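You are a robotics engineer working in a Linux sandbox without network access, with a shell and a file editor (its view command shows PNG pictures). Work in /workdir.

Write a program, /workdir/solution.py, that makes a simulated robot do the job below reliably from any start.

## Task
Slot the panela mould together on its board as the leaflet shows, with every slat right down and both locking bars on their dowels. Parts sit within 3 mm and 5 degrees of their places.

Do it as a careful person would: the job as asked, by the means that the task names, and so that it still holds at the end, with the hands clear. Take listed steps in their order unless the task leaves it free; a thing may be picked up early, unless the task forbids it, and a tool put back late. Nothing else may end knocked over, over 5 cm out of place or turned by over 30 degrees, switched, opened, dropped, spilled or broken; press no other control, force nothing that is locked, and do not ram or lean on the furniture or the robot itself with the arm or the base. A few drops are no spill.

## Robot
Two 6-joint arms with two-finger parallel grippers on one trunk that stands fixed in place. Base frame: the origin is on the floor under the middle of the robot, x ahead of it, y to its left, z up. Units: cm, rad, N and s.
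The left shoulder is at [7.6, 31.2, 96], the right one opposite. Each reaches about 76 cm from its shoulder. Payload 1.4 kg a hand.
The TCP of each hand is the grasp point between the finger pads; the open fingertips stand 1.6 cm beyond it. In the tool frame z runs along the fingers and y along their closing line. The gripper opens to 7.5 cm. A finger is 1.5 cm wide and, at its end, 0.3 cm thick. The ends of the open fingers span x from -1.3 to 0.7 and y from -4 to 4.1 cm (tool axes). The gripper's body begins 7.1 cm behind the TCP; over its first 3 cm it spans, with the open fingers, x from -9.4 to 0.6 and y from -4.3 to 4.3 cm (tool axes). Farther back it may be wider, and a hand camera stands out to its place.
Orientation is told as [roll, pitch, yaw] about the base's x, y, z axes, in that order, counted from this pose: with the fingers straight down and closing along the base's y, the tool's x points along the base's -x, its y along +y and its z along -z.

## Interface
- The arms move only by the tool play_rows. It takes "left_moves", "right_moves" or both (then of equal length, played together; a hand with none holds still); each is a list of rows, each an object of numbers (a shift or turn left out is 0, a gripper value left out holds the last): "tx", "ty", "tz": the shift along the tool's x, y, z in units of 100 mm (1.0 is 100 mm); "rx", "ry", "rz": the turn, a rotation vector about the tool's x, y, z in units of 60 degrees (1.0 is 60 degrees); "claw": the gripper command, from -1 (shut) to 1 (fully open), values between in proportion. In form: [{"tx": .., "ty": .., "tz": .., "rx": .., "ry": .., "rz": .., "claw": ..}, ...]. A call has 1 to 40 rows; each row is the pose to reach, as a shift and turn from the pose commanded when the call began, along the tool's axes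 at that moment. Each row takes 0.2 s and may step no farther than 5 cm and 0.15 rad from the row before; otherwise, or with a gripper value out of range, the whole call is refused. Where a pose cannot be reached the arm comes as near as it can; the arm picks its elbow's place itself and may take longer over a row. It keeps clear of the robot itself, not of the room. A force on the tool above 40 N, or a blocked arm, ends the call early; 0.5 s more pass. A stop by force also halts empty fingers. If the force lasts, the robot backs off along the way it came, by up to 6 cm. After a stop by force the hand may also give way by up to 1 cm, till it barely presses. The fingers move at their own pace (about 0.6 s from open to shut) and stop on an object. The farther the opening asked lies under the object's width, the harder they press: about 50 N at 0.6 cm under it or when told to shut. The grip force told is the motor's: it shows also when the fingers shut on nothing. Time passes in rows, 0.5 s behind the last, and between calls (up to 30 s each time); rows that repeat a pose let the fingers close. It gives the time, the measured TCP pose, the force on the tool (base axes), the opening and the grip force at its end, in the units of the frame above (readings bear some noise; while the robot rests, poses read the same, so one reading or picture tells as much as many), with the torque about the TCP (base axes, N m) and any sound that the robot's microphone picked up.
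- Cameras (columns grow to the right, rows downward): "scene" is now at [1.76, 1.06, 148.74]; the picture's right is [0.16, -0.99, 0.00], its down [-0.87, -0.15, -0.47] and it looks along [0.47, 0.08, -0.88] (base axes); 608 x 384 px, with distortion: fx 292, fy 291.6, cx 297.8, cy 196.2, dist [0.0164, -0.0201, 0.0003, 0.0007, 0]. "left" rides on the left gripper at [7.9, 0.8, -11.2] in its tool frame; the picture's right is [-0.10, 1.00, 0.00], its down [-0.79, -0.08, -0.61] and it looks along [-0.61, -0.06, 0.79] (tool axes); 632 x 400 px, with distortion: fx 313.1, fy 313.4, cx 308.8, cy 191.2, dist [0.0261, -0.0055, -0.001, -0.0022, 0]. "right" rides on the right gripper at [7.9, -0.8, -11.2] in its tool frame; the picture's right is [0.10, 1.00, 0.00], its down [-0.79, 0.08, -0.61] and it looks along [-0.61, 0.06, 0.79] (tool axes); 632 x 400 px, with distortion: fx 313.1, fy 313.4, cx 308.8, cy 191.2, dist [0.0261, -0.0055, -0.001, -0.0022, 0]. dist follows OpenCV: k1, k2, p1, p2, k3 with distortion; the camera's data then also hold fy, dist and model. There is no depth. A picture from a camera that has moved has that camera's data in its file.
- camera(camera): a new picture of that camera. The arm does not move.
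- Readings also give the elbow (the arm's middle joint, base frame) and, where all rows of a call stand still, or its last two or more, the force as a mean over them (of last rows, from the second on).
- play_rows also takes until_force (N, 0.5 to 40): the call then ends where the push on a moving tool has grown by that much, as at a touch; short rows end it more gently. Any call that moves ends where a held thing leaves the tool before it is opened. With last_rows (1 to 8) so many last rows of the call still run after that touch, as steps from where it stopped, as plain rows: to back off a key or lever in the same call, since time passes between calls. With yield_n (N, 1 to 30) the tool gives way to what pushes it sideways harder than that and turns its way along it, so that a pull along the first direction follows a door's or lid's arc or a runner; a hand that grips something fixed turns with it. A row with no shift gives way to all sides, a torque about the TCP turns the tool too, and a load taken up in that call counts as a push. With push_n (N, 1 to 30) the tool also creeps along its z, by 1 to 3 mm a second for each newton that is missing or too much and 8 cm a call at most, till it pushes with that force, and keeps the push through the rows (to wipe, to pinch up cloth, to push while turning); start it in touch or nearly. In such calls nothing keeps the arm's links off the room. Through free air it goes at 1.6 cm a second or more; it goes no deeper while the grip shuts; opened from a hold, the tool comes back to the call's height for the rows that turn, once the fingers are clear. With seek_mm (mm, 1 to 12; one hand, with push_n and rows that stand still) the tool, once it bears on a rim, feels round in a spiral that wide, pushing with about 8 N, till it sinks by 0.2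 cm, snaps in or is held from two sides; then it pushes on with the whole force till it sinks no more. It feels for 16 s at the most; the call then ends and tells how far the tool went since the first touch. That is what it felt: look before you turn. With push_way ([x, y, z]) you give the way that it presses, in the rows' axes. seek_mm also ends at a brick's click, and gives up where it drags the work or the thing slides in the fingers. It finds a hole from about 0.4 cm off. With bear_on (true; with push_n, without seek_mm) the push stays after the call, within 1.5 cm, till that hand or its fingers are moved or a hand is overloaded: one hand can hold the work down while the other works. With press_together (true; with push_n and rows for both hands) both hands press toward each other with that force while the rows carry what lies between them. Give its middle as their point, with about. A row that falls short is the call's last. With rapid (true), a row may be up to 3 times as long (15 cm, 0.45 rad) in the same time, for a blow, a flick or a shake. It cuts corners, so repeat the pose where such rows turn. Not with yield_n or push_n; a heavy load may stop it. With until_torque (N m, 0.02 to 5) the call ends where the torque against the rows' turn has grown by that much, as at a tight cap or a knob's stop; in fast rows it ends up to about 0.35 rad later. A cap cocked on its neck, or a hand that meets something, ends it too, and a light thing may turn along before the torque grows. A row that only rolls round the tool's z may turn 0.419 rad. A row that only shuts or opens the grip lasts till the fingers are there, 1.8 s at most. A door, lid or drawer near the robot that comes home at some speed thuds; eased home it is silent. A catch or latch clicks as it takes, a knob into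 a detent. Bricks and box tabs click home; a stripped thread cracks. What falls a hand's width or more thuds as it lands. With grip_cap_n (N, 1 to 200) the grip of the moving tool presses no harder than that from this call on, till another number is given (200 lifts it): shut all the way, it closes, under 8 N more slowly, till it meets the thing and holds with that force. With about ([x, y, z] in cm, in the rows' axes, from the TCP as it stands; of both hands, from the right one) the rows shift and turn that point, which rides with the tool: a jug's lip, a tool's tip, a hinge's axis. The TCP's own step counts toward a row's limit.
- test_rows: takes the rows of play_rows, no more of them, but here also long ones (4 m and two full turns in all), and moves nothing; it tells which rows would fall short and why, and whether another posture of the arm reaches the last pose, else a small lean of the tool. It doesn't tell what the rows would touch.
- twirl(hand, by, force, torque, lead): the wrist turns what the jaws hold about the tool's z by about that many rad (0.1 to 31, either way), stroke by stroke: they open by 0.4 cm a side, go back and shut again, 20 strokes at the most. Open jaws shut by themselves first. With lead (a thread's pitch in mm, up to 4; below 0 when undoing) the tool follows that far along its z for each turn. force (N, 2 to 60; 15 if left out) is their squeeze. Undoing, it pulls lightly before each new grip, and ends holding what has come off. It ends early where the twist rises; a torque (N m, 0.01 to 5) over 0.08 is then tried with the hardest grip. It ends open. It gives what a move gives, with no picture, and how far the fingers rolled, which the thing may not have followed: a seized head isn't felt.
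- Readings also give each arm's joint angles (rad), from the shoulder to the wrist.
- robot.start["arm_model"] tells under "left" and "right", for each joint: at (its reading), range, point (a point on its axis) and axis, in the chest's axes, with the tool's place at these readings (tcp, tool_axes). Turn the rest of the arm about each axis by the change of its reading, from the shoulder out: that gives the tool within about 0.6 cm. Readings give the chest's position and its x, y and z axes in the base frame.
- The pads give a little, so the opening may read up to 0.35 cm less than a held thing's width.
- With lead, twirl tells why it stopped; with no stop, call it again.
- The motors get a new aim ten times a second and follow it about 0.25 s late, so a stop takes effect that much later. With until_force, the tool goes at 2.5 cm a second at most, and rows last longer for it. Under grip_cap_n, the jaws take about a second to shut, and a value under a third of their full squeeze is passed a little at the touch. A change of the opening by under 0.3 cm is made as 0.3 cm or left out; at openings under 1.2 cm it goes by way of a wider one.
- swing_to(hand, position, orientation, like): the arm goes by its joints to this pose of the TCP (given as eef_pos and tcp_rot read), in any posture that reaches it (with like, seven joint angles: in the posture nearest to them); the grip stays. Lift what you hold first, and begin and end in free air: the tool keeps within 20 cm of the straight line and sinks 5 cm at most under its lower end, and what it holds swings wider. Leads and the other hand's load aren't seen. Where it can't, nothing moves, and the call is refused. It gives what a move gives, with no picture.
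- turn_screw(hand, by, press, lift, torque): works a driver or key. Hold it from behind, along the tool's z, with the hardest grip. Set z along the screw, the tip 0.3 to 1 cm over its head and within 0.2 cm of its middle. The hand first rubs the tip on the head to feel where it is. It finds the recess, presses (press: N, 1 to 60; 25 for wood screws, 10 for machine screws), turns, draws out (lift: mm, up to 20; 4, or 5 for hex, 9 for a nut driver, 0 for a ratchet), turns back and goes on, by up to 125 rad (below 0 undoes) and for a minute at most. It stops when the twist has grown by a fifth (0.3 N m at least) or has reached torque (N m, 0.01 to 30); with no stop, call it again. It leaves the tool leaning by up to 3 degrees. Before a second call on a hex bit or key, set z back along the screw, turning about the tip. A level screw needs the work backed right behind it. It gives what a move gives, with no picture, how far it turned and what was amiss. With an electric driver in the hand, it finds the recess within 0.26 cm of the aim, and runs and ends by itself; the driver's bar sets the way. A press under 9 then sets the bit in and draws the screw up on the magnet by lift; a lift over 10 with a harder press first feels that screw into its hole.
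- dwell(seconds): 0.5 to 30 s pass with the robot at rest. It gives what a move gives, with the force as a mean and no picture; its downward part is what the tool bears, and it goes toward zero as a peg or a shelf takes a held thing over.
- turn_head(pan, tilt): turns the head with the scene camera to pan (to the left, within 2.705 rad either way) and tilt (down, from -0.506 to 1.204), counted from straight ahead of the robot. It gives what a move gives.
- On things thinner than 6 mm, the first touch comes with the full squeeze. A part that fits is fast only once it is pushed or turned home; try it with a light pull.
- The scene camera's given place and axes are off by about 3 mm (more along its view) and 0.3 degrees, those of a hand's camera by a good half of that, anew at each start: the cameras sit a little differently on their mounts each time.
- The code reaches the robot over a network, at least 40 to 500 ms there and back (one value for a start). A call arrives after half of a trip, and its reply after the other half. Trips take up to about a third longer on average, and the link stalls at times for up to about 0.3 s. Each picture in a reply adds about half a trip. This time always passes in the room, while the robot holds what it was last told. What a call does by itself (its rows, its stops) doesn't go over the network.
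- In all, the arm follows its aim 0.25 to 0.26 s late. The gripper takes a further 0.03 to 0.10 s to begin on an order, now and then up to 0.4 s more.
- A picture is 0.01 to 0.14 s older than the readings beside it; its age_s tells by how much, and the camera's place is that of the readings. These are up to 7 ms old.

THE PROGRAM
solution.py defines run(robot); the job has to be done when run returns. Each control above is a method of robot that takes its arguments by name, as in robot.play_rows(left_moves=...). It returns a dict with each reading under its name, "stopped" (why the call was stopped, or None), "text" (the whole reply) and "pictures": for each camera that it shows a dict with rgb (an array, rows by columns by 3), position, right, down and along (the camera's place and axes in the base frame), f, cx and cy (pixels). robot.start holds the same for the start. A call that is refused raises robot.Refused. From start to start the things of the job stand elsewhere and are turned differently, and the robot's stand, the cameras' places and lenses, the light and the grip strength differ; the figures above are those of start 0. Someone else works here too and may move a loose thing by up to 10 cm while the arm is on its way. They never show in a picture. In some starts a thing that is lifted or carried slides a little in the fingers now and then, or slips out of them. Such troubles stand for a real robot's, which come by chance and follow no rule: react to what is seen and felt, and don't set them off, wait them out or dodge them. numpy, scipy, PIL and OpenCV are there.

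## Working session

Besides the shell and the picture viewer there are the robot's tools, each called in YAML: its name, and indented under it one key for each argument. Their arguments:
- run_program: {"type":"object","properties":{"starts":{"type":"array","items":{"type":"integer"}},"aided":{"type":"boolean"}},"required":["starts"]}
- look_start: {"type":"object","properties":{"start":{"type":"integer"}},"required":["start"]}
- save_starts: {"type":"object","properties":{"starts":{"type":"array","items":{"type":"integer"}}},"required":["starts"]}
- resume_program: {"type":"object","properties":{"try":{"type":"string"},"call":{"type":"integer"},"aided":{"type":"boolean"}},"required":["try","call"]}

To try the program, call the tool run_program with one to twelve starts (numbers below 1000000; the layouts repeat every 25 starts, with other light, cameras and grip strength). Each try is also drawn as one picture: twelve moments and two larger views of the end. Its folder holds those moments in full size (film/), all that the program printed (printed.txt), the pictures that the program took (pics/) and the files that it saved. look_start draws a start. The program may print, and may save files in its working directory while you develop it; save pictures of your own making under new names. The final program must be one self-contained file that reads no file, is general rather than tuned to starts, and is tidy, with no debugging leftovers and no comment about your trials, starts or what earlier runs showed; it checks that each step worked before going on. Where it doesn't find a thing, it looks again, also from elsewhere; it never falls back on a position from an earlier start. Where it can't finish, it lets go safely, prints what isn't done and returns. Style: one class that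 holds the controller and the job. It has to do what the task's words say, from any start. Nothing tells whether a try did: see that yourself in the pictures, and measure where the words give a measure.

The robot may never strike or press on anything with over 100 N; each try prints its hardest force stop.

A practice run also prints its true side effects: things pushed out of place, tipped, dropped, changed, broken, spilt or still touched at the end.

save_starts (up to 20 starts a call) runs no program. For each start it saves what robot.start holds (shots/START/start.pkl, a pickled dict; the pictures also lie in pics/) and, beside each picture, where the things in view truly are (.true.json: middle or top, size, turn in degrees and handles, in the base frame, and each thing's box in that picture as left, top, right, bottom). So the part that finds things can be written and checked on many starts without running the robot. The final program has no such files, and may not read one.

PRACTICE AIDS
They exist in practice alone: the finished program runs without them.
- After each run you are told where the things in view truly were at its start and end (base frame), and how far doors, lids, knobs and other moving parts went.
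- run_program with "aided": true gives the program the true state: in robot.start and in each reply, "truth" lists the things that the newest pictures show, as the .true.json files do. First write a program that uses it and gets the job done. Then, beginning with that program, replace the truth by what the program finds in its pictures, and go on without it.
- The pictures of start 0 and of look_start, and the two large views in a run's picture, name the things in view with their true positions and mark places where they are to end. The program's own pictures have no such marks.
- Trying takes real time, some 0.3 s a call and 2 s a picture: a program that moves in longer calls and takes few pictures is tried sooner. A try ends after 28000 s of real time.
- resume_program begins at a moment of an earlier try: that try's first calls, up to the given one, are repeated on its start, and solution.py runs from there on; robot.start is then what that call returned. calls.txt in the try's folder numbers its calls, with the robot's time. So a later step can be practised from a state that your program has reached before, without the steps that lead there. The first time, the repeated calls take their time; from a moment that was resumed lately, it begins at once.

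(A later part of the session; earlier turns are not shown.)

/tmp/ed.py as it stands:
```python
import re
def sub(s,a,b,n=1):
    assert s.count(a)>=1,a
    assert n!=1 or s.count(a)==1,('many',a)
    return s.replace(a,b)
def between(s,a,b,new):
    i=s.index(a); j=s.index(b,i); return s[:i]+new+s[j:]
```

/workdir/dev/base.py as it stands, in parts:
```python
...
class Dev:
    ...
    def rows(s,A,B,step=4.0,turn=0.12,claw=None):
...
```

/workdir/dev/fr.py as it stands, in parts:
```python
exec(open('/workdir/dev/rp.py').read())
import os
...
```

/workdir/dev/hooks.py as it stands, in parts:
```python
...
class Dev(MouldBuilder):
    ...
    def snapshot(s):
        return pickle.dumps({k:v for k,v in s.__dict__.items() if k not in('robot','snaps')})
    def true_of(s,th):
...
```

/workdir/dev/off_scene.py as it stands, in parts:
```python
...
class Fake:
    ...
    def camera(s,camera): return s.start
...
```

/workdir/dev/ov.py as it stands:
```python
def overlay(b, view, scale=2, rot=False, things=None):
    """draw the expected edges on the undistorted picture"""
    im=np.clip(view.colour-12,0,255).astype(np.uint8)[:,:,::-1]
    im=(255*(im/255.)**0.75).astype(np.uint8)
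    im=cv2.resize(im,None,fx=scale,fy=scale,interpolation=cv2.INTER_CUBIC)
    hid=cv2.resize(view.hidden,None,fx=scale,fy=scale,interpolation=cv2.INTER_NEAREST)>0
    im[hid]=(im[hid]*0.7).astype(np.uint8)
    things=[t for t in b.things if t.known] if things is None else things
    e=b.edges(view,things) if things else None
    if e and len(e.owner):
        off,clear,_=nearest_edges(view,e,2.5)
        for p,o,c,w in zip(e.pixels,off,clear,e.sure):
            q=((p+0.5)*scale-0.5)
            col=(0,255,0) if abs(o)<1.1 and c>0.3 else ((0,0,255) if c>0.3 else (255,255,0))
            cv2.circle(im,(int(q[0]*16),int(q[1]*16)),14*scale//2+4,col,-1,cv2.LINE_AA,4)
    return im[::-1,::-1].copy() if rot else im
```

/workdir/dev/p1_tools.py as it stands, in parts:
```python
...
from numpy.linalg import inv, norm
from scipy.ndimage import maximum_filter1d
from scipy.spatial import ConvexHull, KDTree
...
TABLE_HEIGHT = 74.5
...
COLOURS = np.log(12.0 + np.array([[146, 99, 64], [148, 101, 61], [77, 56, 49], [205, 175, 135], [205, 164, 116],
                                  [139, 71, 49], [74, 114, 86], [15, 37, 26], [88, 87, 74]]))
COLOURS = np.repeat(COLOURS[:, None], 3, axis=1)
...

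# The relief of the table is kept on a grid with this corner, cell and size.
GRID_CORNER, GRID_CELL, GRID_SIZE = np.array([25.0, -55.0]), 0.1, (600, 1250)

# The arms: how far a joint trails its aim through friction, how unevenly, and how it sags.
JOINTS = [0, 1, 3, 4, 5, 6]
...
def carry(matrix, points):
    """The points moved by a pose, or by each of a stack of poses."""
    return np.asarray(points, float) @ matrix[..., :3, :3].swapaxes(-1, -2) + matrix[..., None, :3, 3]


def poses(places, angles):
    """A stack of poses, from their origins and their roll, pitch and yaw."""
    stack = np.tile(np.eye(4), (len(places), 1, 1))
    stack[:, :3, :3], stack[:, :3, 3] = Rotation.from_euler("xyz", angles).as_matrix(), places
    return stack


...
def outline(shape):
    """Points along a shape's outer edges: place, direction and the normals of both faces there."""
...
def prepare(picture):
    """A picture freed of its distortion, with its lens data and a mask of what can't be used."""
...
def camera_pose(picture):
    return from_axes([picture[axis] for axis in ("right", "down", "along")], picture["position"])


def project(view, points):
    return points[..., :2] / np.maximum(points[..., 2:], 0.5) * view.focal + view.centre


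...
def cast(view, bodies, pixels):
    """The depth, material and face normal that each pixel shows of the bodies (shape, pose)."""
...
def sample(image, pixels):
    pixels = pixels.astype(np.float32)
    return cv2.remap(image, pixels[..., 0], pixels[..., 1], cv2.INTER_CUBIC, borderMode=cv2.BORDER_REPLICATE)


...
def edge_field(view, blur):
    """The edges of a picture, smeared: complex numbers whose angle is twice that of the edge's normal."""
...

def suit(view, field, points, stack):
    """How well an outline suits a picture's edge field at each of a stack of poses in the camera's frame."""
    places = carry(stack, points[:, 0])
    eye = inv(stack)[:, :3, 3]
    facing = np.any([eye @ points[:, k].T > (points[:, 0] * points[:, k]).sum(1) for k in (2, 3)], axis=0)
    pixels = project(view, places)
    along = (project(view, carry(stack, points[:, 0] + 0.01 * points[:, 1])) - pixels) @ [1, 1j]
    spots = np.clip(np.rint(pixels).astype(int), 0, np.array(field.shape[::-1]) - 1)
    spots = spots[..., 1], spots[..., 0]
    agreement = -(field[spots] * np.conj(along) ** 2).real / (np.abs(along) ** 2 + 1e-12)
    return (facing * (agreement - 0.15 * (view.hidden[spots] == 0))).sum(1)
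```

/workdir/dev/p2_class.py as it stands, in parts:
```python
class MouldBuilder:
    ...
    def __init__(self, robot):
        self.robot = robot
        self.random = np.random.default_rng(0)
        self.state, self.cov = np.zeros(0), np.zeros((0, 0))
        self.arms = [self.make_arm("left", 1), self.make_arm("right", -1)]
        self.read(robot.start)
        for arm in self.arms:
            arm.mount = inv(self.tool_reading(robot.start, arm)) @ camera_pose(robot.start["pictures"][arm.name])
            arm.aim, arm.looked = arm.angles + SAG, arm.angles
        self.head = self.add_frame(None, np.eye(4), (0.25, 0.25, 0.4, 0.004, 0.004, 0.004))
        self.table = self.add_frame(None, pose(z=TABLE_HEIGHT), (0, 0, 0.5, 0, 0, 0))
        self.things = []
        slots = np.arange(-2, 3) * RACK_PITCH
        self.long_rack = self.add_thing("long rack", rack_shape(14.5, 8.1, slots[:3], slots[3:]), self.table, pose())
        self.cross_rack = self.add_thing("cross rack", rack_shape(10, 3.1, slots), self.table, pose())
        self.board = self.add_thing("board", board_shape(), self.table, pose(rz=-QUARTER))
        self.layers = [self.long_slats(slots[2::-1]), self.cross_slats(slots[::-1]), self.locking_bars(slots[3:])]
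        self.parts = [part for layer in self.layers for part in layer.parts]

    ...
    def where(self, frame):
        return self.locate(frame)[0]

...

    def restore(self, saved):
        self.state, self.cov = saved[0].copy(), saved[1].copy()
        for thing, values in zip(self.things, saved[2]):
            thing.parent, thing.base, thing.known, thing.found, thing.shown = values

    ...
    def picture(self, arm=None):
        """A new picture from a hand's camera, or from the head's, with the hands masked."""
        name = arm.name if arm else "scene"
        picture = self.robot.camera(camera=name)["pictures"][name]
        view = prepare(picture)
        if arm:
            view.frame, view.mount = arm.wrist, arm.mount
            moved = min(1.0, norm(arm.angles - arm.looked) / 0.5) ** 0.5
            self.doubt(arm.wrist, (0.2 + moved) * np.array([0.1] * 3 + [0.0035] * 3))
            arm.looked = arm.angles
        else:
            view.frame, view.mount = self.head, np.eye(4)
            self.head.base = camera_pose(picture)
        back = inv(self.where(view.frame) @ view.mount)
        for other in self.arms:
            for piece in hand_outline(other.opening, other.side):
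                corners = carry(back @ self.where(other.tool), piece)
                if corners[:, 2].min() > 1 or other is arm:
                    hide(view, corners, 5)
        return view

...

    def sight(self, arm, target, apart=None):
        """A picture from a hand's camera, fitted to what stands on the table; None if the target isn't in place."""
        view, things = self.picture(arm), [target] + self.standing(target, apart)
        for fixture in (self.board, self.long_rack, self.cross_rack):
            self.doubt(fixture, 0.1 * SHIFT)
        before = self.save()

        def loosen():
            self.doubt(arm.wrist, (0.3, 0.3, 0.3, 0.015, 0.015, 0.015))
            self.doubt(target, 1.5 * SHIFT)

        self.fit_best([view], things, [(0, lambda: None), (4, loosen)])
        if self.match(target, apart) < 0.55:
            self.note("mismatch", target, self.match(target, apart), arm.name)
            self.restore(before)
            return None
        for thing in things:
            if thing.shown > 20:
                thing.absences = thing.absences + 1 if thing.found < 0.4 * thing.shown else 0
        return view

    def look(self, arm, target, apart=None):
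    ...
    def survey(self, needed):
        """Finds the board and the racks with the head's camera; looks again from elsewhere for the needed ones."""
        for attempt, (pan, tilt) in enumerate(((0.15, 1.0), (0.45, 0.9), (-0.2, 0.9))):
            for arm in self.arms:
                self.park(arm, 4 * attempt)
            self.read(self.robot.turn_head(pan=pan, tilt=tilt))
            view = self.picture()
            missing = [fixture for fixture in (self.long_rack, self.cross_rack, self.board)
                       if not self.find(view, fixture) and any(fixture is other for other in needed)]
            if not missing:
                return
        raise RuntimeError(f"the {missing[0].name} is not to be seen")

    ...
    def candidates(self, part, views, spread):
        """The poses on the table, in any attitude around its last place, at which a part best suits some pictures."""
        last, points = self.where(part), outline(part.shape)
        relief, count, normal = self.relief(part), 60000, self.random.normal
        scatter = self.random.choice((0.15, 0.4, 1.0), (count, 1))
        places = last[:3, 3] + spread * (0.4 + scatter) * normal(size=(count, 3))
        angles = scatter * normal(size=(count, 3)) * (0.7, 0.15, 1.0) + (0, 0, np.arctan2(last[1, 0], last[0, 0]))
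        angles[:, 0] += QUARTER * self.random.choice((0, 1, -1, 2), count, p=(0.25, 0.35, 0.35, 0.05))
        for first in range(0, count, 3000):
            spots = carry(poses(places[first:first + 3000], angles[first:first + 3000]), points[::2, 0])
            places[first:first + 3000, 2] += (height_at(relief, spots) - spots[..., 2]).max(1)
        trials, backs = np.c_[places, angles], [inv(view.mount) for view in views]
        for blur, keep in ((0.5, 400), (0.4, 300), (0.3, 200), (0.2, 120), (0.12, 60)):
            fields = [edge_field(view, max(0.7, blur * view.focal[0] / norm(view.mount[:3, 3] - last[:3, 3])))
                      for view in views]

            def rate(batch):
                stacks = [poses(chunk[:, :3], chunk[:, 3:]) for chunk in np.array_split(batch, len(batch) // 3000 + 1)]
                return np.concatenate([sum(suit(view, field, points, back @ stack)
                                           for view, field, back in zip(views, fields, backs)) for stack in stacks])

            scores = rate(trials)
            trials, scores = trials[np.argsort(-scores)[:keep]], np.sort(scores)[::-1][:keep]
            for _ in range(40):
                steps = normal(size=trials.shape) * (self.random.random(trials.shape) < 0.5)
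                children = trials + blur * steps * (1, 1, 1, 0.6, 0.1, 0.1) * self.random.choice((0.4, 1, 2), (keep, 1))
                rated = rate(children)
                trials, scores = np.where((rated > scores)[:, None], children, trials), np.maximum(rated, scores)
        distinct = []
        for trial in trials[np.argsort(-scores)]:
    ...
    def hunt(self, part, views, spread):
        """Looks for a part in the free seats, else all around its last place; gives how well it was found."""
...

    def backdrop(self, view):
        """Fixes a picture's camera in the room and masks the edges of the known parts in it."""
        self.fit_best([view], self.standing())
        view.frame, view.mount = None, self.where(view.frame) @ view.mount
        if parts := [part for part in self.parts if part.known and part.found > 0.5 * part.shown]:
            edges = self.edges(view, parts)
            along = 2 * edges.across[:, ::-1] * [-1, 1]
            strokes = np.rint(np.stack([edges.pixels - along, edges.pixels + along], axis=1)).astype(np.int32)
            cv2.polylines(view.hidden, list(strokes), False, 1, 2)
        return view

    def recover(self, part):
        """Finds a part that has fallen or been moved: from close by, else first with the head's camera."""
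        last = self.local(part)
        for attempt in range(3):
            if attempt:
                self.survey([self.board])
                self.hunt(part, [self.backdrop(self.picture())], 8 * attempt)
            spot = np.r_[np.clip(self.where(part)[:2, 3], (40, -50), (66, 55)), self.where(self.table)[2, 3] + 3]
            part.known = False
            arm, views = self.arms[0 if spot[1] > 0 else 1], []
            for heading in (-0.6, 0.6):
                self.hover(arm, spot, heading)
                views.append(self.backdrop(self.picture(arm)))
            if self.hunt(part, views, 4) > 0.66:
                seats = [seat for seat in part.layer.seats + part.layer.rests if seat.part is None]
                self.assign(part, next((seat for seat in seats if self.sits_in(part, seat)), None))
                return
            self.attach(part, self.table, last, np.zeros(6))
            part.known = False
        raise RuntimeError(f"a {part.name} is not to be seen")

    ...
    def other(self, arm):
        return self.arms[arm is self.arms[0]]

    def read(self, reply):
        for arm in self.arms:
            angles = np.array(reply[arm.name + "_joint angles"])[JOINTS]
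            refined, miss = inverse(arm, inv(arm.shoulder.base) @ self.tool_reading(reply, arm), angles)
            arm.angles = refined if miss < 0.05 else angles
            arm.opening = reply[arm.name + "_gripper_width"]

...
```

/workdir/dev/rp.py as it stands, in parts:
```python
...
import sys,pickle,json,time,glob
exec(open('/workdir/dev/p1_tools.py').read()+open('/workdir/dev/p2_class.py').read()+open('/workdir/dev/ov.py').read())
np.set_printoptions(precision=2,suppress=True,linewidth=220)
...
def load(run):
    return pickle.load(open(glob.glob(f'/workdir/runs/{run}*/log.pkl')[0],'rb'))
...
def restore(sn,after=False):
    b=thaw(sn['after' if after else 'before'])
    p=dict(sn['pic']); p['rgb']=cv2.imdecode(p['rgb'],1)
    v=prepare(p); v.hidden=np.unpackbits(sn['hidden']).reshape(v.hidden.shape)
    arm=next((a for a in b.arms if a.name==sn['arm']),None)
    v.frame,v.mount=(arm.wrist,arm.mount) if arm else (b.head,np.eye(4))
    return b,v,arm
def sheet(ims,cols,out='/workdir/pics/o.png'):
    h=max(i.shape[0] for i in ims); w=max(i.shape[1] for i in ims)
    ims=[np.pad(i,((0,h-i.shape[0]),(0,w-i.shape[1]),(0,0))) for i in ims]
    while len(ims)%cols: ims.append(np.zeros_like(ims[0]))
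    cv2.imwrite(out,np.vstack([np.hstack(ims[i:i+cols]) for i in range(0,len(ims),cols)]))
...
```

View /workdir/pics/o.png

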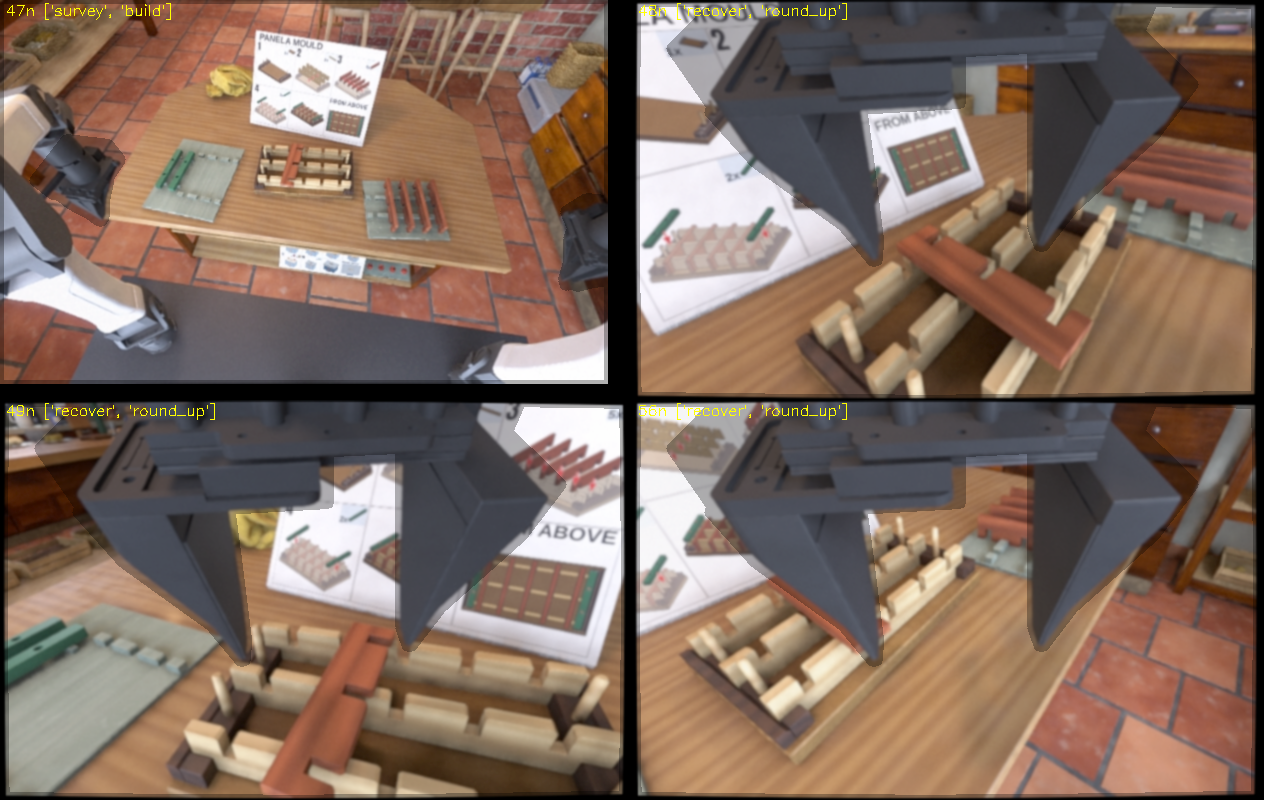

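```bash
cd /workdir/dev; cp p1_tools.py v3_tools.py; cp p2_class.py v3_class.py; cat > /tmp/e1.py <<'EOF'
exec(open('/tmp/ed.py').read())
p=open('/workdir/dev/p1_tools.py').read(); c=open('/workdir/dev/p2_class.py').read()
p=sub(p,"from scipy.ndimage import maximum_filter1d","from scipy.ndimage import gaussian_filter, maximum_filter1d")
p=sub(p,"# The relief of the table is kept","""# Colours are counted in cells of redness, yellowness and brightness.
TINT_AXES = np.array([[25.0, -25, 0], [0, 20, -20], [1.2, 1.2, 1.2]])
TINT_ORIGIN, TINT_CELLS = np.array([16, 16, -10]), (44, 40, 11)

# The relief of the table is kept""")
p=sub(p,"GRID_CORNER, GRID_CELL, GRID_SIZE = np.array([25.0, -55.0]), 0.1, (600, 1250)\n",
"GRID_CORNER, GRID_CELL, GRID_SIZE = np.array([25.0, -55.0]), 0.1, (600, 1250)\nWORKSPACE = np.array([[36.0, -50.0], [73.0, 60.0]])\n")
p=between(p,"def suit(",'(facing * (agreement - 0.15 * (view.hidden[spots] == 0))).sum(1)','''def tints(view):
    """The number of the colour cell of each pixel."""
    cells = (np.log(view.colour) @ TINT_AXES.T + TINT_ORIGIN).astype(int)
    return np.ravel_multi_index(tuple(np.moveaxis(cells, 2, 0)), TINT_CELLS, mode="clip")


def likeness(view, counts):
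    """How much more each pixel looks like the counted colours than like the picture as a whole, from -1 to 1."""
    cells = tints(view)
    usual = np.bincount(cells[view.hidden == 0], minlength=len(counts))
    wanted, usual = (gaussian_filter(each.reshape(TINT_CELLS) / (each.sum() + 1e-9), 0.8).ravel() for each in (counts, usual))
    return ((wanted - usual) / (wanted + usual + 1e-6))[cells] * (view.hidden == 0) * counts.any()


def pixels_of(view, points):
    spots = np.clip(np.rint(project(view, points)).astype(int), 0, np.array(view.hidden.shape[::-1]) - 1)
    return spots[..., 1], spots[..., 0]


def colour_votes(view, tint, points, stack):
    """The likeness of the colour just inside each point of an outline, at each of a stack of poses; 0 where it is hidden."""
    places = carry(stack, points[:, 0] - 0.3 * (points[:, 2] + points[:, 3]))
    spots = pixels_of(view, places)
    return tint[spots] * (places[..., 2] < view.depth[spots] + 0.7)


def edge_votes(view, field, points, stack):
    """How well each point of an outline suits a picture's edge field, at each of a stack of poses."""
    places, eye = carry(stack, points[:, 0]), inv(stack)[:, :3, 3]
    facing = np.any([eye @ points[:, k].T > (points[:, 0] * points[:, k]).sum(1) for k in (2, 3)], axis=0)
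    along = (project(view, carry(stack, points[:, 0] + 0.01 * points[:, 1])) - project(view, places)) @ [1, 1j]
    spots = pixels_of(view, places)
    agreement = -(field[spots] * np.conj(along) ** 2).real / (np.abs(along) ** 2 + 1e-12)
    return ''')
p=sub(p,'(facing * (agreement - 0.15 * (view.hidden[spots] == 0))).sum(1)','(agreement - 0.15 * (view.hidden[spots] == 0)) * facing * (places[..., 2] < view.depth[spots] + 1.0)')
c=sub(c,"        self.things = []\n","        self.things = []\n        self.palettes = {name: np.zeros((len(COLOURS), np.prod(TINT_CELLS))) for name in (\"scene\", \"left\", \"right\")}\n")
c=sub(c,"        view = prepare(picture)\n","        view = prepare(picture)\n        view.palette = self.palettes[name]\n")
c=sub(c,"    def sight(self, arm",'''    def render(self, view, step):
        """The depth and the material that the known things should show at every so many pixels of a picture."""
        back, (rows, columns) = inv(self.where(view.frame) @ view.mount), np.indices(view.hidden.shape)[:, ::step, ::step]
        bodies = [(thing.shape, back @ self.where(thing)) for thing in self.things if thing.known]
        return [found.reshape(rows.shape) for found in cast(view, bodies, np.c_[columns.ravel(), rows.ravel()])[:2]]

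    def learn(self, view):
        """Counts the colours in which a fitted picture shows each material."""
        clear = view.hidden[::4, ::4] == 0
        np.add.at(view.palette, (self.render(view, 4)[1][clear], tints(view)[::4, ::4][clear]), 1)

    def sight(self, arm''')
c=sub(c,"if thing.found < 0.4 * thing.shown else 0\n","if thing.found < 0.4 * thing.shown else 0\n        self.learn(view)\n")
c=sub(c,"            if not missing:\n                return\n","            if not missing:\n                return self.learn(view)\n")
c=sub(c,"        angles = scatter *","        places[:, :2] = np.clip(places[:, :2], *WORKSPACE)\n        angles = scatter *")
c=between(c,"            fields = [edge_field(","            scores = rate(trials)",'''            blurs = [max(0.7, blur * view.focal[0] / norm(view.mount[:3, 3] - last[:3, 3])) for view in views]
            clues = [(view, inv(view.mount), edge_field(view, size), gaussian_filter(view.likeness, size / 2))
                     for view, size in zip(views, blurs)]

            def rate(batch):
                stacks = [poses(chunk[:, :3], chunk[:, 3:]) for chunk in np.array_split(batch, len(batch) // 3000 + 1)]
                return np.concatenate([sum(edge_votes(view, field, points, back @ stack) +
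                                           0.3 * colour_votes(view, tint, points, back @ stack)
                                           for view, back, field, tint in clues).sum(1) for stack in stacks])

''')
c=sub(c,"        trials, backs = np.c_[places, angles], [inv(view.mount) for view in views]\n","        trials = np.c_[places, angles]\n")
c=sub(c,'''    def backdrop(self, view):
        """Fixes a picture's camera in the room and masks the edges of the known parts in it."""
''','''    def backdrop(self, view, part):
        """Readies a picture for the search for a part: fixes its camera in the room and masks what is known."""
''')
c=sub(c,"        if parts := [part for part in self.parts if part.known and part.found > 0.5 * part.shown]:",
"""        (view.depth, materials), material = self.render(view, 1), part.shape[0].material
        counts = view.palette[material] + 0.01 * sum(palette[material] for palette in self.palettes.values())
        view.likeness = likeness(view, counts)
        view.likeness[materials == material] = np.minimum(0, view.likeness[materials == material])
        if parts := [other for other in self.parts if other.known and other.found > 0.5 * other.shown]:""")
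c=sub(c,"self.backdrop(self.picture())","self.backdrop(self.picture(), part)")
c=sub(c,"self.backdrop(self.picture(arm))","self.backdrop(self.picture(arm), part)")
open('/workdir/dev/p1_tools.py','w').write(p); open('/workdir/dev/p2_class.py','w').write(c)
h=open('/workdir/dev/hooks.py').read(); h=sub(h,"if k not in('robot','snaps')","if k not in('robot','snaps','palettes')"); open('/workdir/dev/hooks.py','w').write(h)
r=open('/workdir/dev/rp.py').read()
r=sub(r,"    return b,v,arm\n","    b.palettes=PAL; v.palette=PAL[sn['arm'] or 'scene']\n    return b,v,arm\n")
r=sub(r,"def restore(","""PAL={n:np.zeros((9,np.prod(TINT_CELLS))) for n in('scene','left','right')}
def relearn(L,upto):
    for p in PAL.values(): p[:]=0
    for sn in L['snaps'][:upto]:
        if sn['where'][0] in('sight','survey'):
            b,v,arm=restore(sn,True); b.learn(v)
def restore(""")
open('/workdir/dev/rp.py','w').write(r)
EOF
python3 /tmp/e1.py && cat > hu.py <<'EOF'
exec(open('/workdir/dev/rp.py').read())
def cases(run):
    L=load(run); S=L['snaps']; out=[]; i=0
    while i<len(S):
        if S[i]['where'][0]=='recover':
            if S[i]['arm'] and i+1<len(S) and S[i+1]['where'][0]=='recover': out.append((i,i+1)); i+=1
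            else: out.append((i,))
        i+=1
    return L,out
def prep(L,idx):
    views=[]
    for i in idx:
        b,v,arm=restore(L['snaps'][i]); part=next(p for p in b.parts if not p.known); views.append(b.backdrop(v,part))
    return b,part,views
if sys.argv[0].endswith('hu.py'):
  ims=[]
  for run in sys.argv[1:]:
    run,_,sel=run.partition(':')
    L,cs=cases(run); print(run,cs)
    for k,idx in enumerate(cs):
        if sel and str(k) not in sel.split(','): continue
        relearn(L,idx[0]); t0=time.time(); b,part,views=prep(L,idx); t1=time.time()
        last=b.where(part)[:3,3]
        m=b.hunt(part,views,4 if len(idx)>1 else 8); w=b.where(part); pts=outline(part.shape)
        cv=np.concatenate([colour_votes(v,v.likeness,pts,(inv(v.mount)@w)[None])[0] for v in views])
        tr=sorted([t for t in L['snaps'][idx[-1]]['truth'] or [] if t['name']==part.name],key=lambda t:norm(np.array(t['centre'])-w[:3,3]))[:1]
        print(' ',idx,part.name,'last',last,f'm {m:.2f}/{part.shown:.0f} col {cv.sum()/(np.abs(cv).sum()+1e-9):.2f} {cv.mean():.2f}',w[:3,3],np.degrees(Rotation.from_matrix(w[:3,:3]).as_euler('xyz')),[(t['centre'],t['yaw'],t['tilt']) for t in tr],f'{t1-t0:.1f}s {time.time()-t1:.1f}s')
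        for v in views:
            rot=len(idx)>1
            im=overlay(b,v,1,rot,[part]); lk=cv2.cvtColor(((v.likeness+1)*127).astype(np.uint8),8); lk=lk[::-1,::-1] if rot else lk
            ims+=[cv2.resize(x,None,fx=.6,fy=.6,interpolation=cv2.INTER_AREA) for x in (im,lk)]
  sheet(ims,4)
EOF
python3 hu.py 009_start11:0,1,2,6,7
```

```text
009_start11 [(48, 49), (51,), (52, 53), (55,), (56, 57), (59, 60), (171, 172), (266, 267), (356, 357)]
  (48, 49) cross slat last [58.48 12.86 87.08] m 0.82/138 col 0.89 0.40 [57.55 11.24 80.57] [-90.48  -0.19  -3.07] [([57.5, 11.0, 80.8], -3.0, 90)] 2.5s 3.6s
  (51,) cross slat last [58.48 12.86 86.98] m 0.76/17 col -0.38 -0.18 [72.68  4.12 76.95] [  46.56   -8.12 -105.77] [([57.5, 11.0, 80.8], -3.0, 90)] 0.6s 1.9s
  (52, 53) cross slat last [34.09 20.85 74.76] m 0.83/108 col 0.94 0.25 [33.45  8.55 78.24] [  9.08   5.56 -88.91] [([57.5, 11.0, 80.8], -3.0, 90)] 1.5s 4.0s
  (171, 172) cross slat last [ 50.21 -14.83  78.06] m 0.89/149 col -0.40 -0.09 [ 50.18 -16.38  76.16] [88.26 -0.66  6.28] [([50.4, -16.3, 76.8], 7.0, 90)] 1.7s 3.5s
  (266, 267) cross slat last [52.41 42.02 78.17] m 0.98/116 col 1.00 0.47 [52.88 42.19 77.75] [   0.19   -0.19 -176.63] [([53.0, 42.3, 78.3], -177.0, 0)] 1.4s 3.0s
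```

View /workdir/pics/o.png

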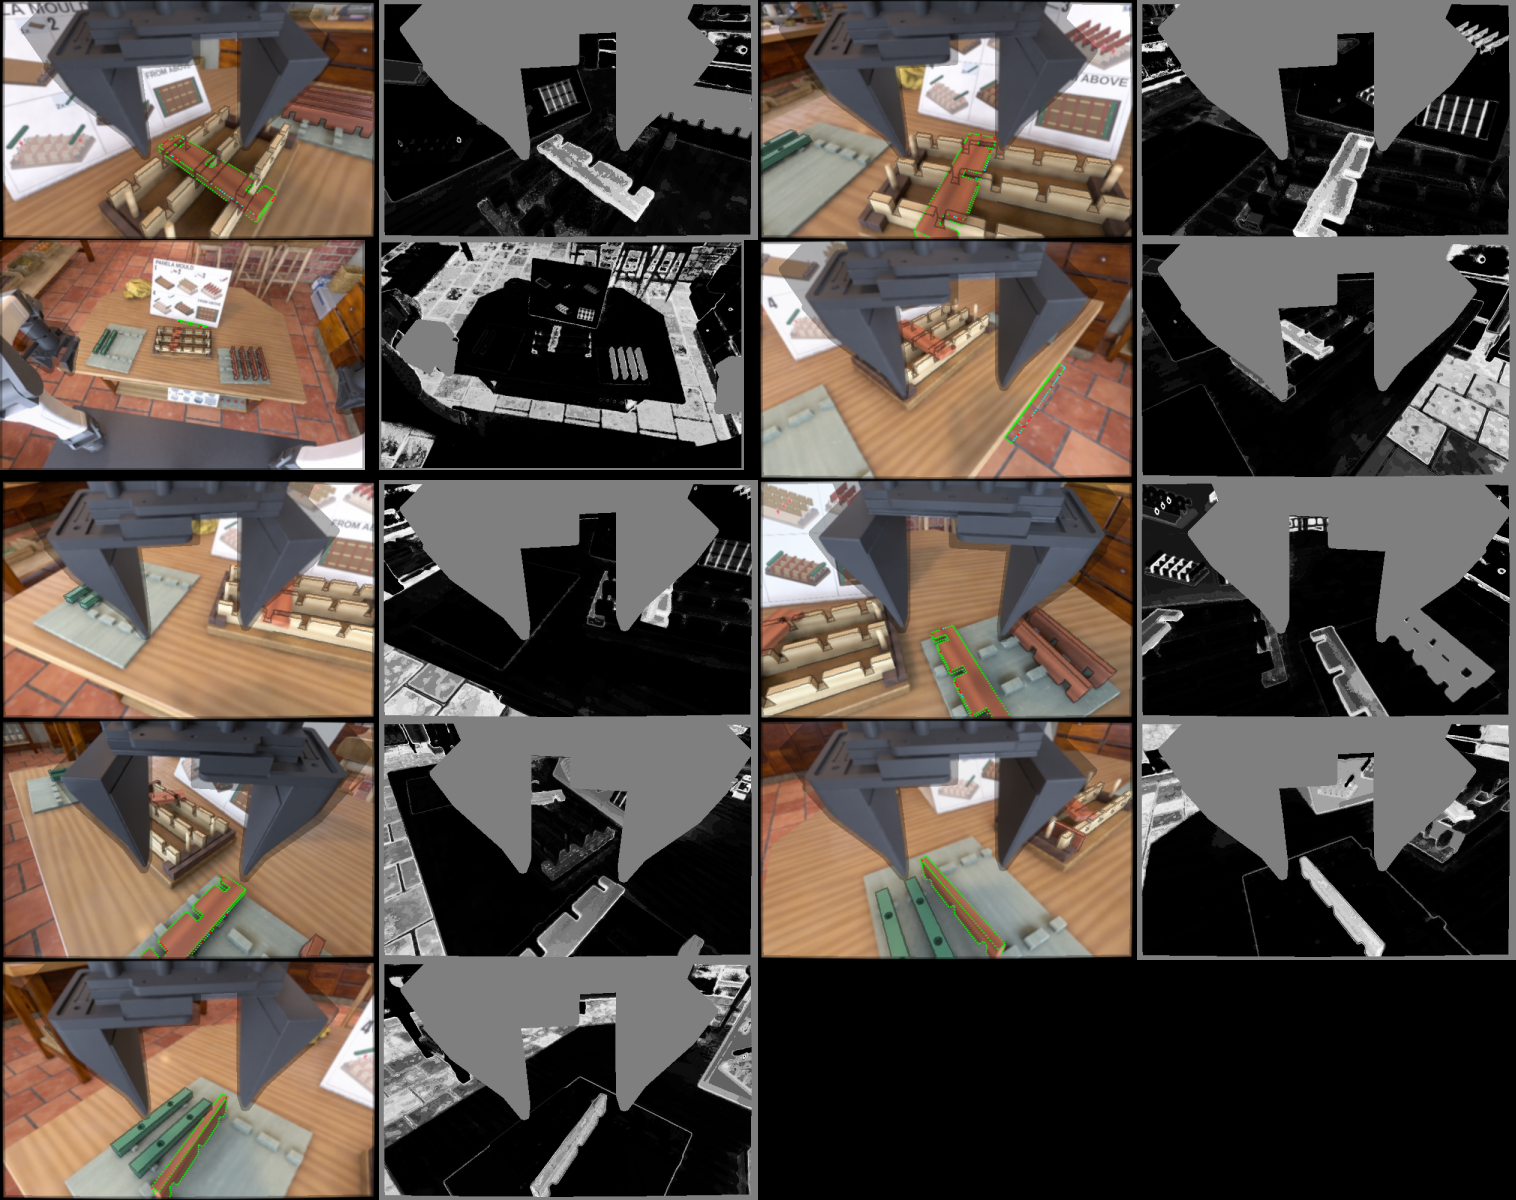

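```bash
cd /workdir; python3 - <<'EOF'
import json,glob,numpy as np
names=set()
for s in range(20):
    f=glob.glob(f'shots/{s}/pics/*scene*.true.json')
    if not f: continue
    d=json.load(open(f[0])); d=d if isinstance(d,list) else d.get('things',d)
    if s==0:
        for t in d: print({k:v for k,v in t.items()})
    print(s,[(t['name'][:9],t.get('centre',t.get('top')),t.get('yaw')) for t in d if 'slat' != t['name'][-4:] and 'bar' not in t['name']])
EOF
```

```text
{'name': 'mould board', 'centre': [53.2, 9.4, 78.4], 'size': [30.6, 18.0, 7.9], 'yaw': -89.0, 'tilt': 0, 'foot_top_z': [74.5, 82.4], 'box': [243, 126, 352, 190]}
{'name': 'long slat', 'centre': [53.8, 40.9, 77.3], 'size': [28.0, 1.0, 4.0], 'yaw': 5.0, 'tilt': 0, 'foot_top_z': [75.3, 79.3], 'box': [183, 101, 213, 181]}
{'name': 'long slat', 'centre': [54.1, 36.4, 77.3], 'size': [28.0, 1.0, 4.0], 'yaw': 5.0, 'tilt': 0, 'foot_top_z': [75.3, 79.3], 'box': [199, 102, 225, 182]}
{'name': 'long slat', 'centre': [54.5, 31.9, 77.3], 'size': [28.0, 1.0, 4.0], 'yaw': 5.0, 'tilt': 0, 'foot_top_z': [75.3, 79.3], 'box': [215, 103, 239, 183]}
{'name': 'cross slat', 'centre': [54.8, -12.1, 77.3], 'size': [16.4, 1.0, 4.0], 'yaw': 11.0, 'tilt': 0, 'foot_top_z': [75.3, 79.3], 'box': [365, 132, 380, 186]}
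{'name': 'cross slat', 'centre': [55.7, -16.5, 77.3], 'size': [16.4, 1.0, 4.0], 'yaw': 11.0, 'tilt': 0, 'foot_top_z': [75.3, 79.3], 'box': [380, 131, 397, 185]}
{'name': 'cross slat', 'centre': [56.6, -21.0, 77.3], 'size': [16.4, 1.0, 4.0], 'yaw': 11.0, 'tilt': 0, 'foot_top_z': [75.3, 79.3], 'box': [394, 131, 413, 185]}
{'name': 'cross slat', 'centre': [57.5, -25.4, 77.3], 'size': [16.4, 1.0, 4.0], 'yaw': 11.0, 'tilt': 0, 'foot_top_z': [75.3, 79.3], 'box': [408, 131, 429, 184]}
{'name': 'cross slat', 'centre': [58.4, -29.8, 77.3], 'size': [16.4, 1.0, 4.0], 'yaw': 11.0, 'tilt': 0, 'foot_top_z': [75.3, 79.3], 'box': [422, 131, 446, 183]}
{'name': 'locking bar', 'centre': [53.0, 49.9, 76.8], 'size': [15.6, 1.8, 1.4], 'yaw': 5.0, 'tilt': 0, 'foot_top_z': [76.1, 77.5], 'box': [160, 117, 181, 160]}
{'name': 'locking bar', 'centre': [53.4, 45.4, 76.8], 'size': [15.6, 1.8, 1.4], 'yaw': 5.0, 'tilt': 0, 'foot_top_z': [76.1, 77.5], 'box': [175, 118, 195, 161]}
{'name': 'long slat rack', 'centre': [53.8, 40.9, 75.4], 'size': [23.0, 29.0, 1.8], 'yaw': -85.0, 'tilt': 0, 'foot_top_z': [74.5, 76.3], 'box': [151, 107, 245, 186]}
{'name': 'cross slat rack', 'centre': [56.6, -21.0, 75.4], 'size': [23.0, 20.0, 1.8], 'yaw': -79.0, 'tilt': 0, 'foot_top_z': [74.5, 76.3], 'box': [358, 135, 447, 193]}
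0 [('mould boa', [53.2, 9.4, 78.4], -89.0), ('long slat', [53.8, 40.9, 75.4], -85.0), ('cross sla', [56.6, -21.0, 75.4], -79.0)]
1 [('mould boa', [50.3, 7.7, 78.4], -80.0), ('cross sla', [50.1, -24.6, 75.4], -92.0), ('long slat', [56.1, 40.3, 75.4], -94.0)]
2 [('mould boa', [53.0, 8.3, 78.4], -90.0), ('long slat', [52.5, 38.9, 75.4], -85.0), ('cross sla', [52.1, -23.3, 75.4], -94.0)]
3 [('mould boa', [56.7, 7.6, 78.4], -84.0), ('cross sla', [52.0, -25.8, 75.4], -81.0), ('long slat', [54.9, 42.1, 75.4], -70.0)]
4 [('mould boa', [55.6, 7.0, 78.4], -90.0), ('long slat', [55.3, 40.1, 75.4], -83.0), ('cross sla', [57.1, -24.4, 75.4], -93.0)]
5 [('mould boa', [56.9, 9.2, 78.4], -88.0), ('cross sla', [51.4, -25.6, 75.4], -79.0), ('long slat', [54.5, 41.8, 75.4], -100.0)]
6 [('mould boa', [56.9, 9.2, 78.4], -88.0), ('long slat', [52.5, 40.4, 75.4], -86.0), ('cross sla', [49.7, -23.2, 75.4], -99.0)]
7 [('mould boa', [56.4, 7.9, 78.4], -90.0), ('long slat', [55.1, 39.0, 75.4], -97.0), ('cross sla', [53.4, -25.5, 75.4], -88.0)]
8 [('mould boa', [51.9, 2.1, 78.4], -92.0), ('long slat', [58.1, 35.6, 75.4], -85.0), ('cross sla', [54.0, -26.8, 75.4], -89.0)]
9 [('mould boa', [53.0, 9.0, 78.4], -87.0), ('long slat', [57.1, 40.5, 75.4], -89.0), ('cross sla', [54.4, -21.6, 75.4], -90.0)]
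10 [('mould boa', [56.1, 9.0, 78.4], -90.0), ('long slat', [55.8, 42.2, 75.4], -76.0), ('cross sla', [54.6, -23.6, 75.4], -93.0)]
11 [('mould boa', [58.9, 7.1, 78.4], -86.0), ('long slat', [52.7, 41.9, 75.4], -95.0), ('cross sla', [50.0, -23.9, 75.4], -84.0)]
12 [('mould boa', [55.2, 7.7, 78.4], -87.0), ('long slat', [52.9, 37.2, 75.4], -89.0), ('cross sla', [54.5, -25.0, 75.4], -92.0)]
13 [('mould boa', [55.8, 7.6, 78.4], -90.0), ('long slat', [52.5, 37.1, 75.4], -93.0), ('cross sla', [54.9, -24.5, 75.4], -110.0)]
14 [('mould boa', [56.1, 8.3, 78.4], -85.0), ('cross sla', [54.1, -23.2, 75.4], -77.0), ('long slat', [57.5, 41.9, 75.4], -94.0)]
15 [('mould boa', [52.9, 8.3, 78.4], -86.0), ('long slat', [52.1, 40.0, 75.4], -88.0), ('cross sla', [49.4, -22.9, 75.4], -81.0)]
16 [('mould boa', [58.3, 7.9, 78.4], -90.0), ('long slat', [52.4, 41.5, 75.4], -85.0), ('cross sla', [54.6, -25.2, 75.4], -83.0)]
17 [('mould boa', [57.2, 7.1, 78.4], -92.0), ('long slat', [53.0, 36.8, 75.4], -91.0), ('cross sla', [56.3, -24.7, 75.4], -101.0)]
18 [('mould boa', [57.0, 7.4, 78.4], -91.0), ('long slat', [54.7, 39.0, 75.4], -96.0), ('cross sla', [49.2, -21.5, 75.4], -92.0)]
19 [('mould boa', [58.5, 7.2, 78.4], -91.0), ('long slat', [54.5, 40.8, 75.4], -81.0), ('cross sla', [52.4, -24.6, 75.4], -87.0)]
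```

```bash
cd /workdir/dev; cat > /tmp/w.py <<'EOF'
exec(open('/workdir/dev/rp.py').read())
ims=[]
for s in range(20):
    st=pickle.load(open(f'/workdir/shots/{s}/start.pkl','rb')); p=st['pictures']['scene']; v=prepare(p)
    X,Y=np.meshgrid(np.arange(100,20,-0.4),np.arange(80,-72,-0.4),indexing='ij')
    px=project(v,carry(inv(camera_pose(p)),np.stack([X,Y,0*X+74.5],-1).reshape(-1,3))).reshape(*X.shape,2)
    im=np.clip(sample(v.colour,px)-12,0,255).astype(np.uint8)[:,:,::-1].copy()
    f=lambda x,y:(int((80-y)/0.4),int((100-x)/0.4))
    cv2.rectangle(im,f(38.5,-45),f(76,58),(0,255,255),1); cv2.putText(im,str(s),(5,15),0,0.5,(0,255,255),1); ims.append(im)
sheet(ims,4)
EOF
python3 /tmp/w.py && echo ok
```

```text
ok
```

View /workdir/pics/o.png

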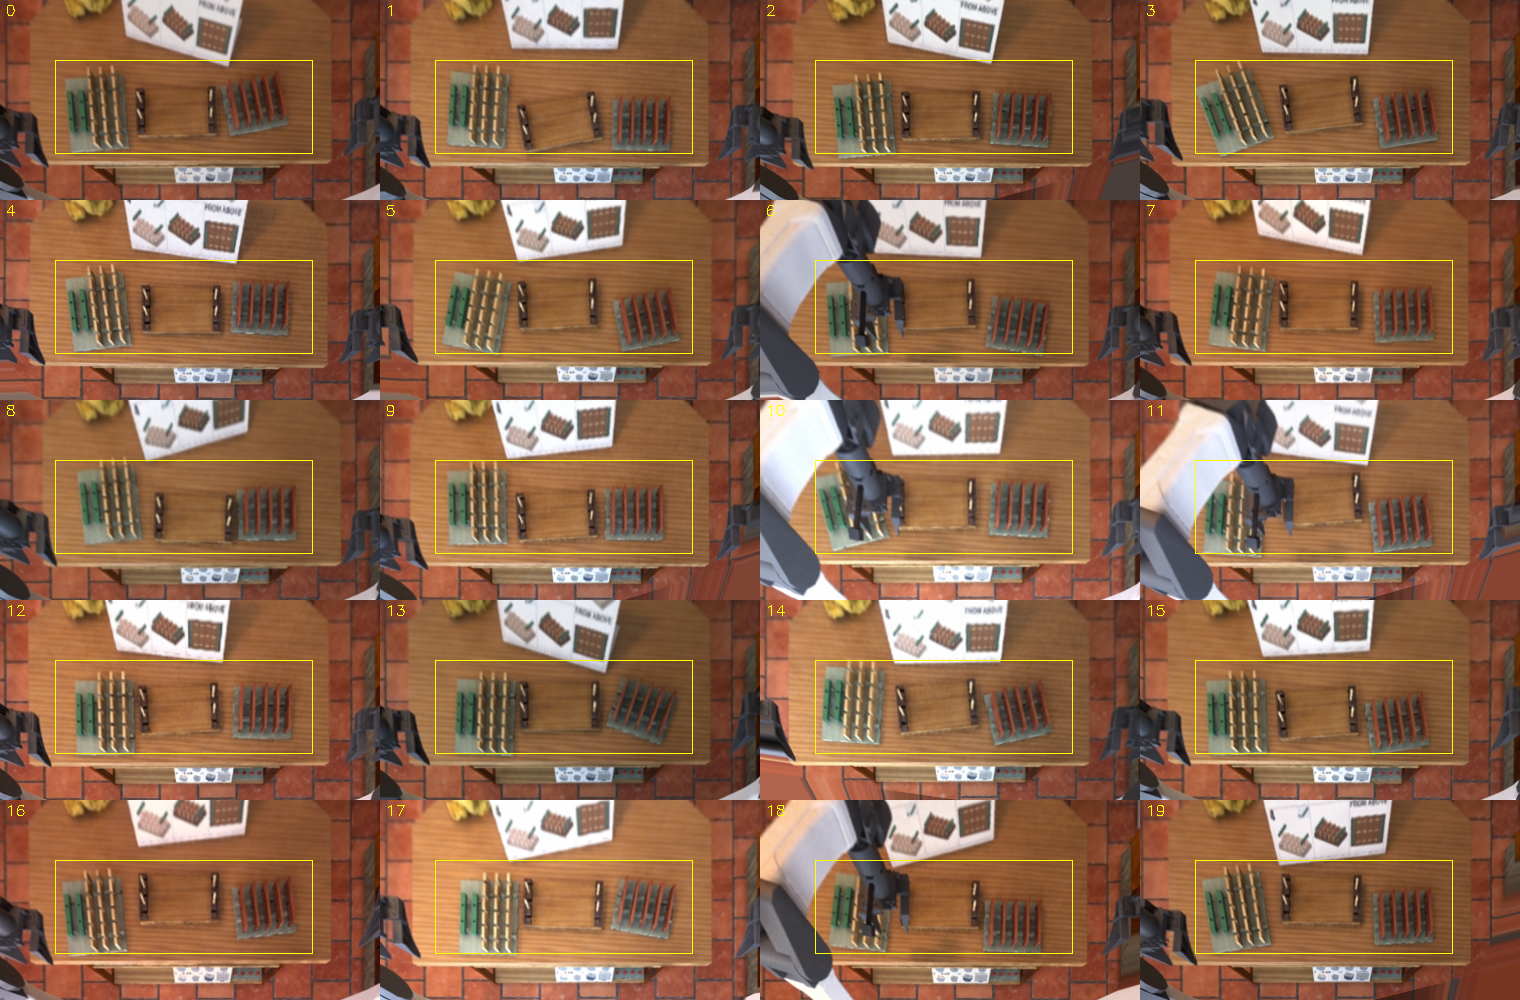

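```bash
cd /workdir/dev; cat > /tmp/e2.py <<'EOF'
exec(open('/tmp/ed.py').read())
p=open('/workdir/dev/p1_tools.py').read(); c=open('/workdir/dev/p2_class.py').read()
p=sub(p,"WORKSPACE = np.array([[36.0, -50.0], [73.0, 60.0]])\n","WORKSPACE = np.array([[37.0, -47.0], [74.0, 63.0]])  # the part of the table that is searched for a fallen part\n")
p=between(p,"def likeness(","def pixels_of",'''def likeness(palette, material):
    """How much more each colour cell belongs to a material than to the others, from -1 to 1."""
    own, others = (gaussian_filter(counts.reshape(TINT_CELLS) / (counts.sum() + 1), (0.8, 0.8, 1.2)).ravel()
                   for counts in (palette[material], palette.sum(0) - palette[material]))
    return (own - others) / (own + others + 2e-5) + 0.5 * (own < 1e-5) * (others < 2e-5) * 0


''')
p=sub(p,"    return (own - others) / (own + others + 2e-5) + 0.5 * (own < 1e-5) * (others < 2e-5) * 0\n","    return (own - others - 1e-5) / (own + others + 2e-5)\n")
c=between(c,"    def render(self","    def sight(self, arm",'''    def render(self, view, step):
        """What every so many pixels of a picture should show: depth, material, and whether it lies in the workspace."""
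        camera, (rows, columns) = self.where(view.frame) @ view.mount, np.indices(view.hidden.shape)[:, ::step, ::step]
        pixels = np.c_[columns.ravel(), rows.ravel()]
        depth, material, _ = cast(view, [(t.shape, inv(camera) @ self.where(t)) for t in self.things if t.known], pixels)
        rays = np.c_[(pixels - view.centre) / view.focal, np.ones(len(pixels))] @ camera[:3, :3].T
        spots = camera[:2, 3] + rays[:, :2] * (camera[2, 3] - TABLE_HEIGHT) / np.maximum(-rays[:, 2:], 1e-3)
        within = np.isfinite(depth) | (spots == np.clip(spots, *WORKSPACE)).all(1)
        return [found.reshape(rows.shape) for found in (depth, material, within)]

    def learn(self, view):
        """Counts the colours in which a fitted picture shows each material."""
        _, material, clear = self.render(view, 4)
        clear &= view.hidden[::4, ::4] == 0
        np.add.at(view.palette, (material[clear], tints(view)[::4, ::4][clear]), 1)

''')
c=between(c,"        (view.depth, materials), material =","        if parts := [other for other",'''        (view.depth, materials, within), material = self.render(view, 1), part.shape[0].material
        view.hidden |= ~within
        view.likeness = likeness(view.palette + 0.01 * sum(self.palettes.values()), material)[tints(view)]
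        view.likeness[(view.hidden > 0) | (materials == material) & (view.likeness > 0)] = 0
''')
open('/workdir/dev/p1_tools.py','w').write(p); open('/workdir/dev/p2_class.py','w').write(c)
EOF
python3 /tmp/e2.py && python3 hu.py 009_start11:0,1,2,5,6
```

```text
009_start11 [(48, 49), (51,), (52, 53), (55,), (56, 57), (59, 60), (171, 172), (266, 267), (356, 357)]
  (48, 49) cross slat last [58.48 12.86 87.08] m 0.81/130 col 1.00 0.93 [57.55 11.24 80.57] [-90.53  -0.25  -3.05] [([57.5, 11.0, 80.8], -3.0, 90)] 2.5s 4.0s
  (51,) cross slat last [58.48 12.86 86.98] m 0.73/10 col 0.93 0.76 [57.97 11.36 80.01] [95.25 -0.01 -2.33] [([57.5, 11.0, 80.8], -3.0, 90)] 0.7s 1.8s
  (52, 53) cross slat last [34.09 20.85 74.76] m 0.65/21 col -1.00 -0.27 [35.67 36.11 78.57] [ 18.95   4.05 -92.89] [([57.5, 11.0, 80.8], -3.0, 90)] 1.7s 4.0s
  (59, 60) cross slat last [58.48 12.86 86.74] m 0.82/134 col 1.00 0.94 [57.6  11.25 80.23] [-90.33  -0.17  -3.06] [([57.5, 11.0, 80.8], -3.0, 90)] 2.6s 3.8s
  (171, 172) cross slat last [ 50.21 -14.83  78.06] m 0.89/150 col 1.00 0.66 [ 50.18 -16.39  76.16] [88.38 -0.63  6.31] [([50.4, -16.3, 76.8], 7.0, 90)] 1.9s 3.8s
```

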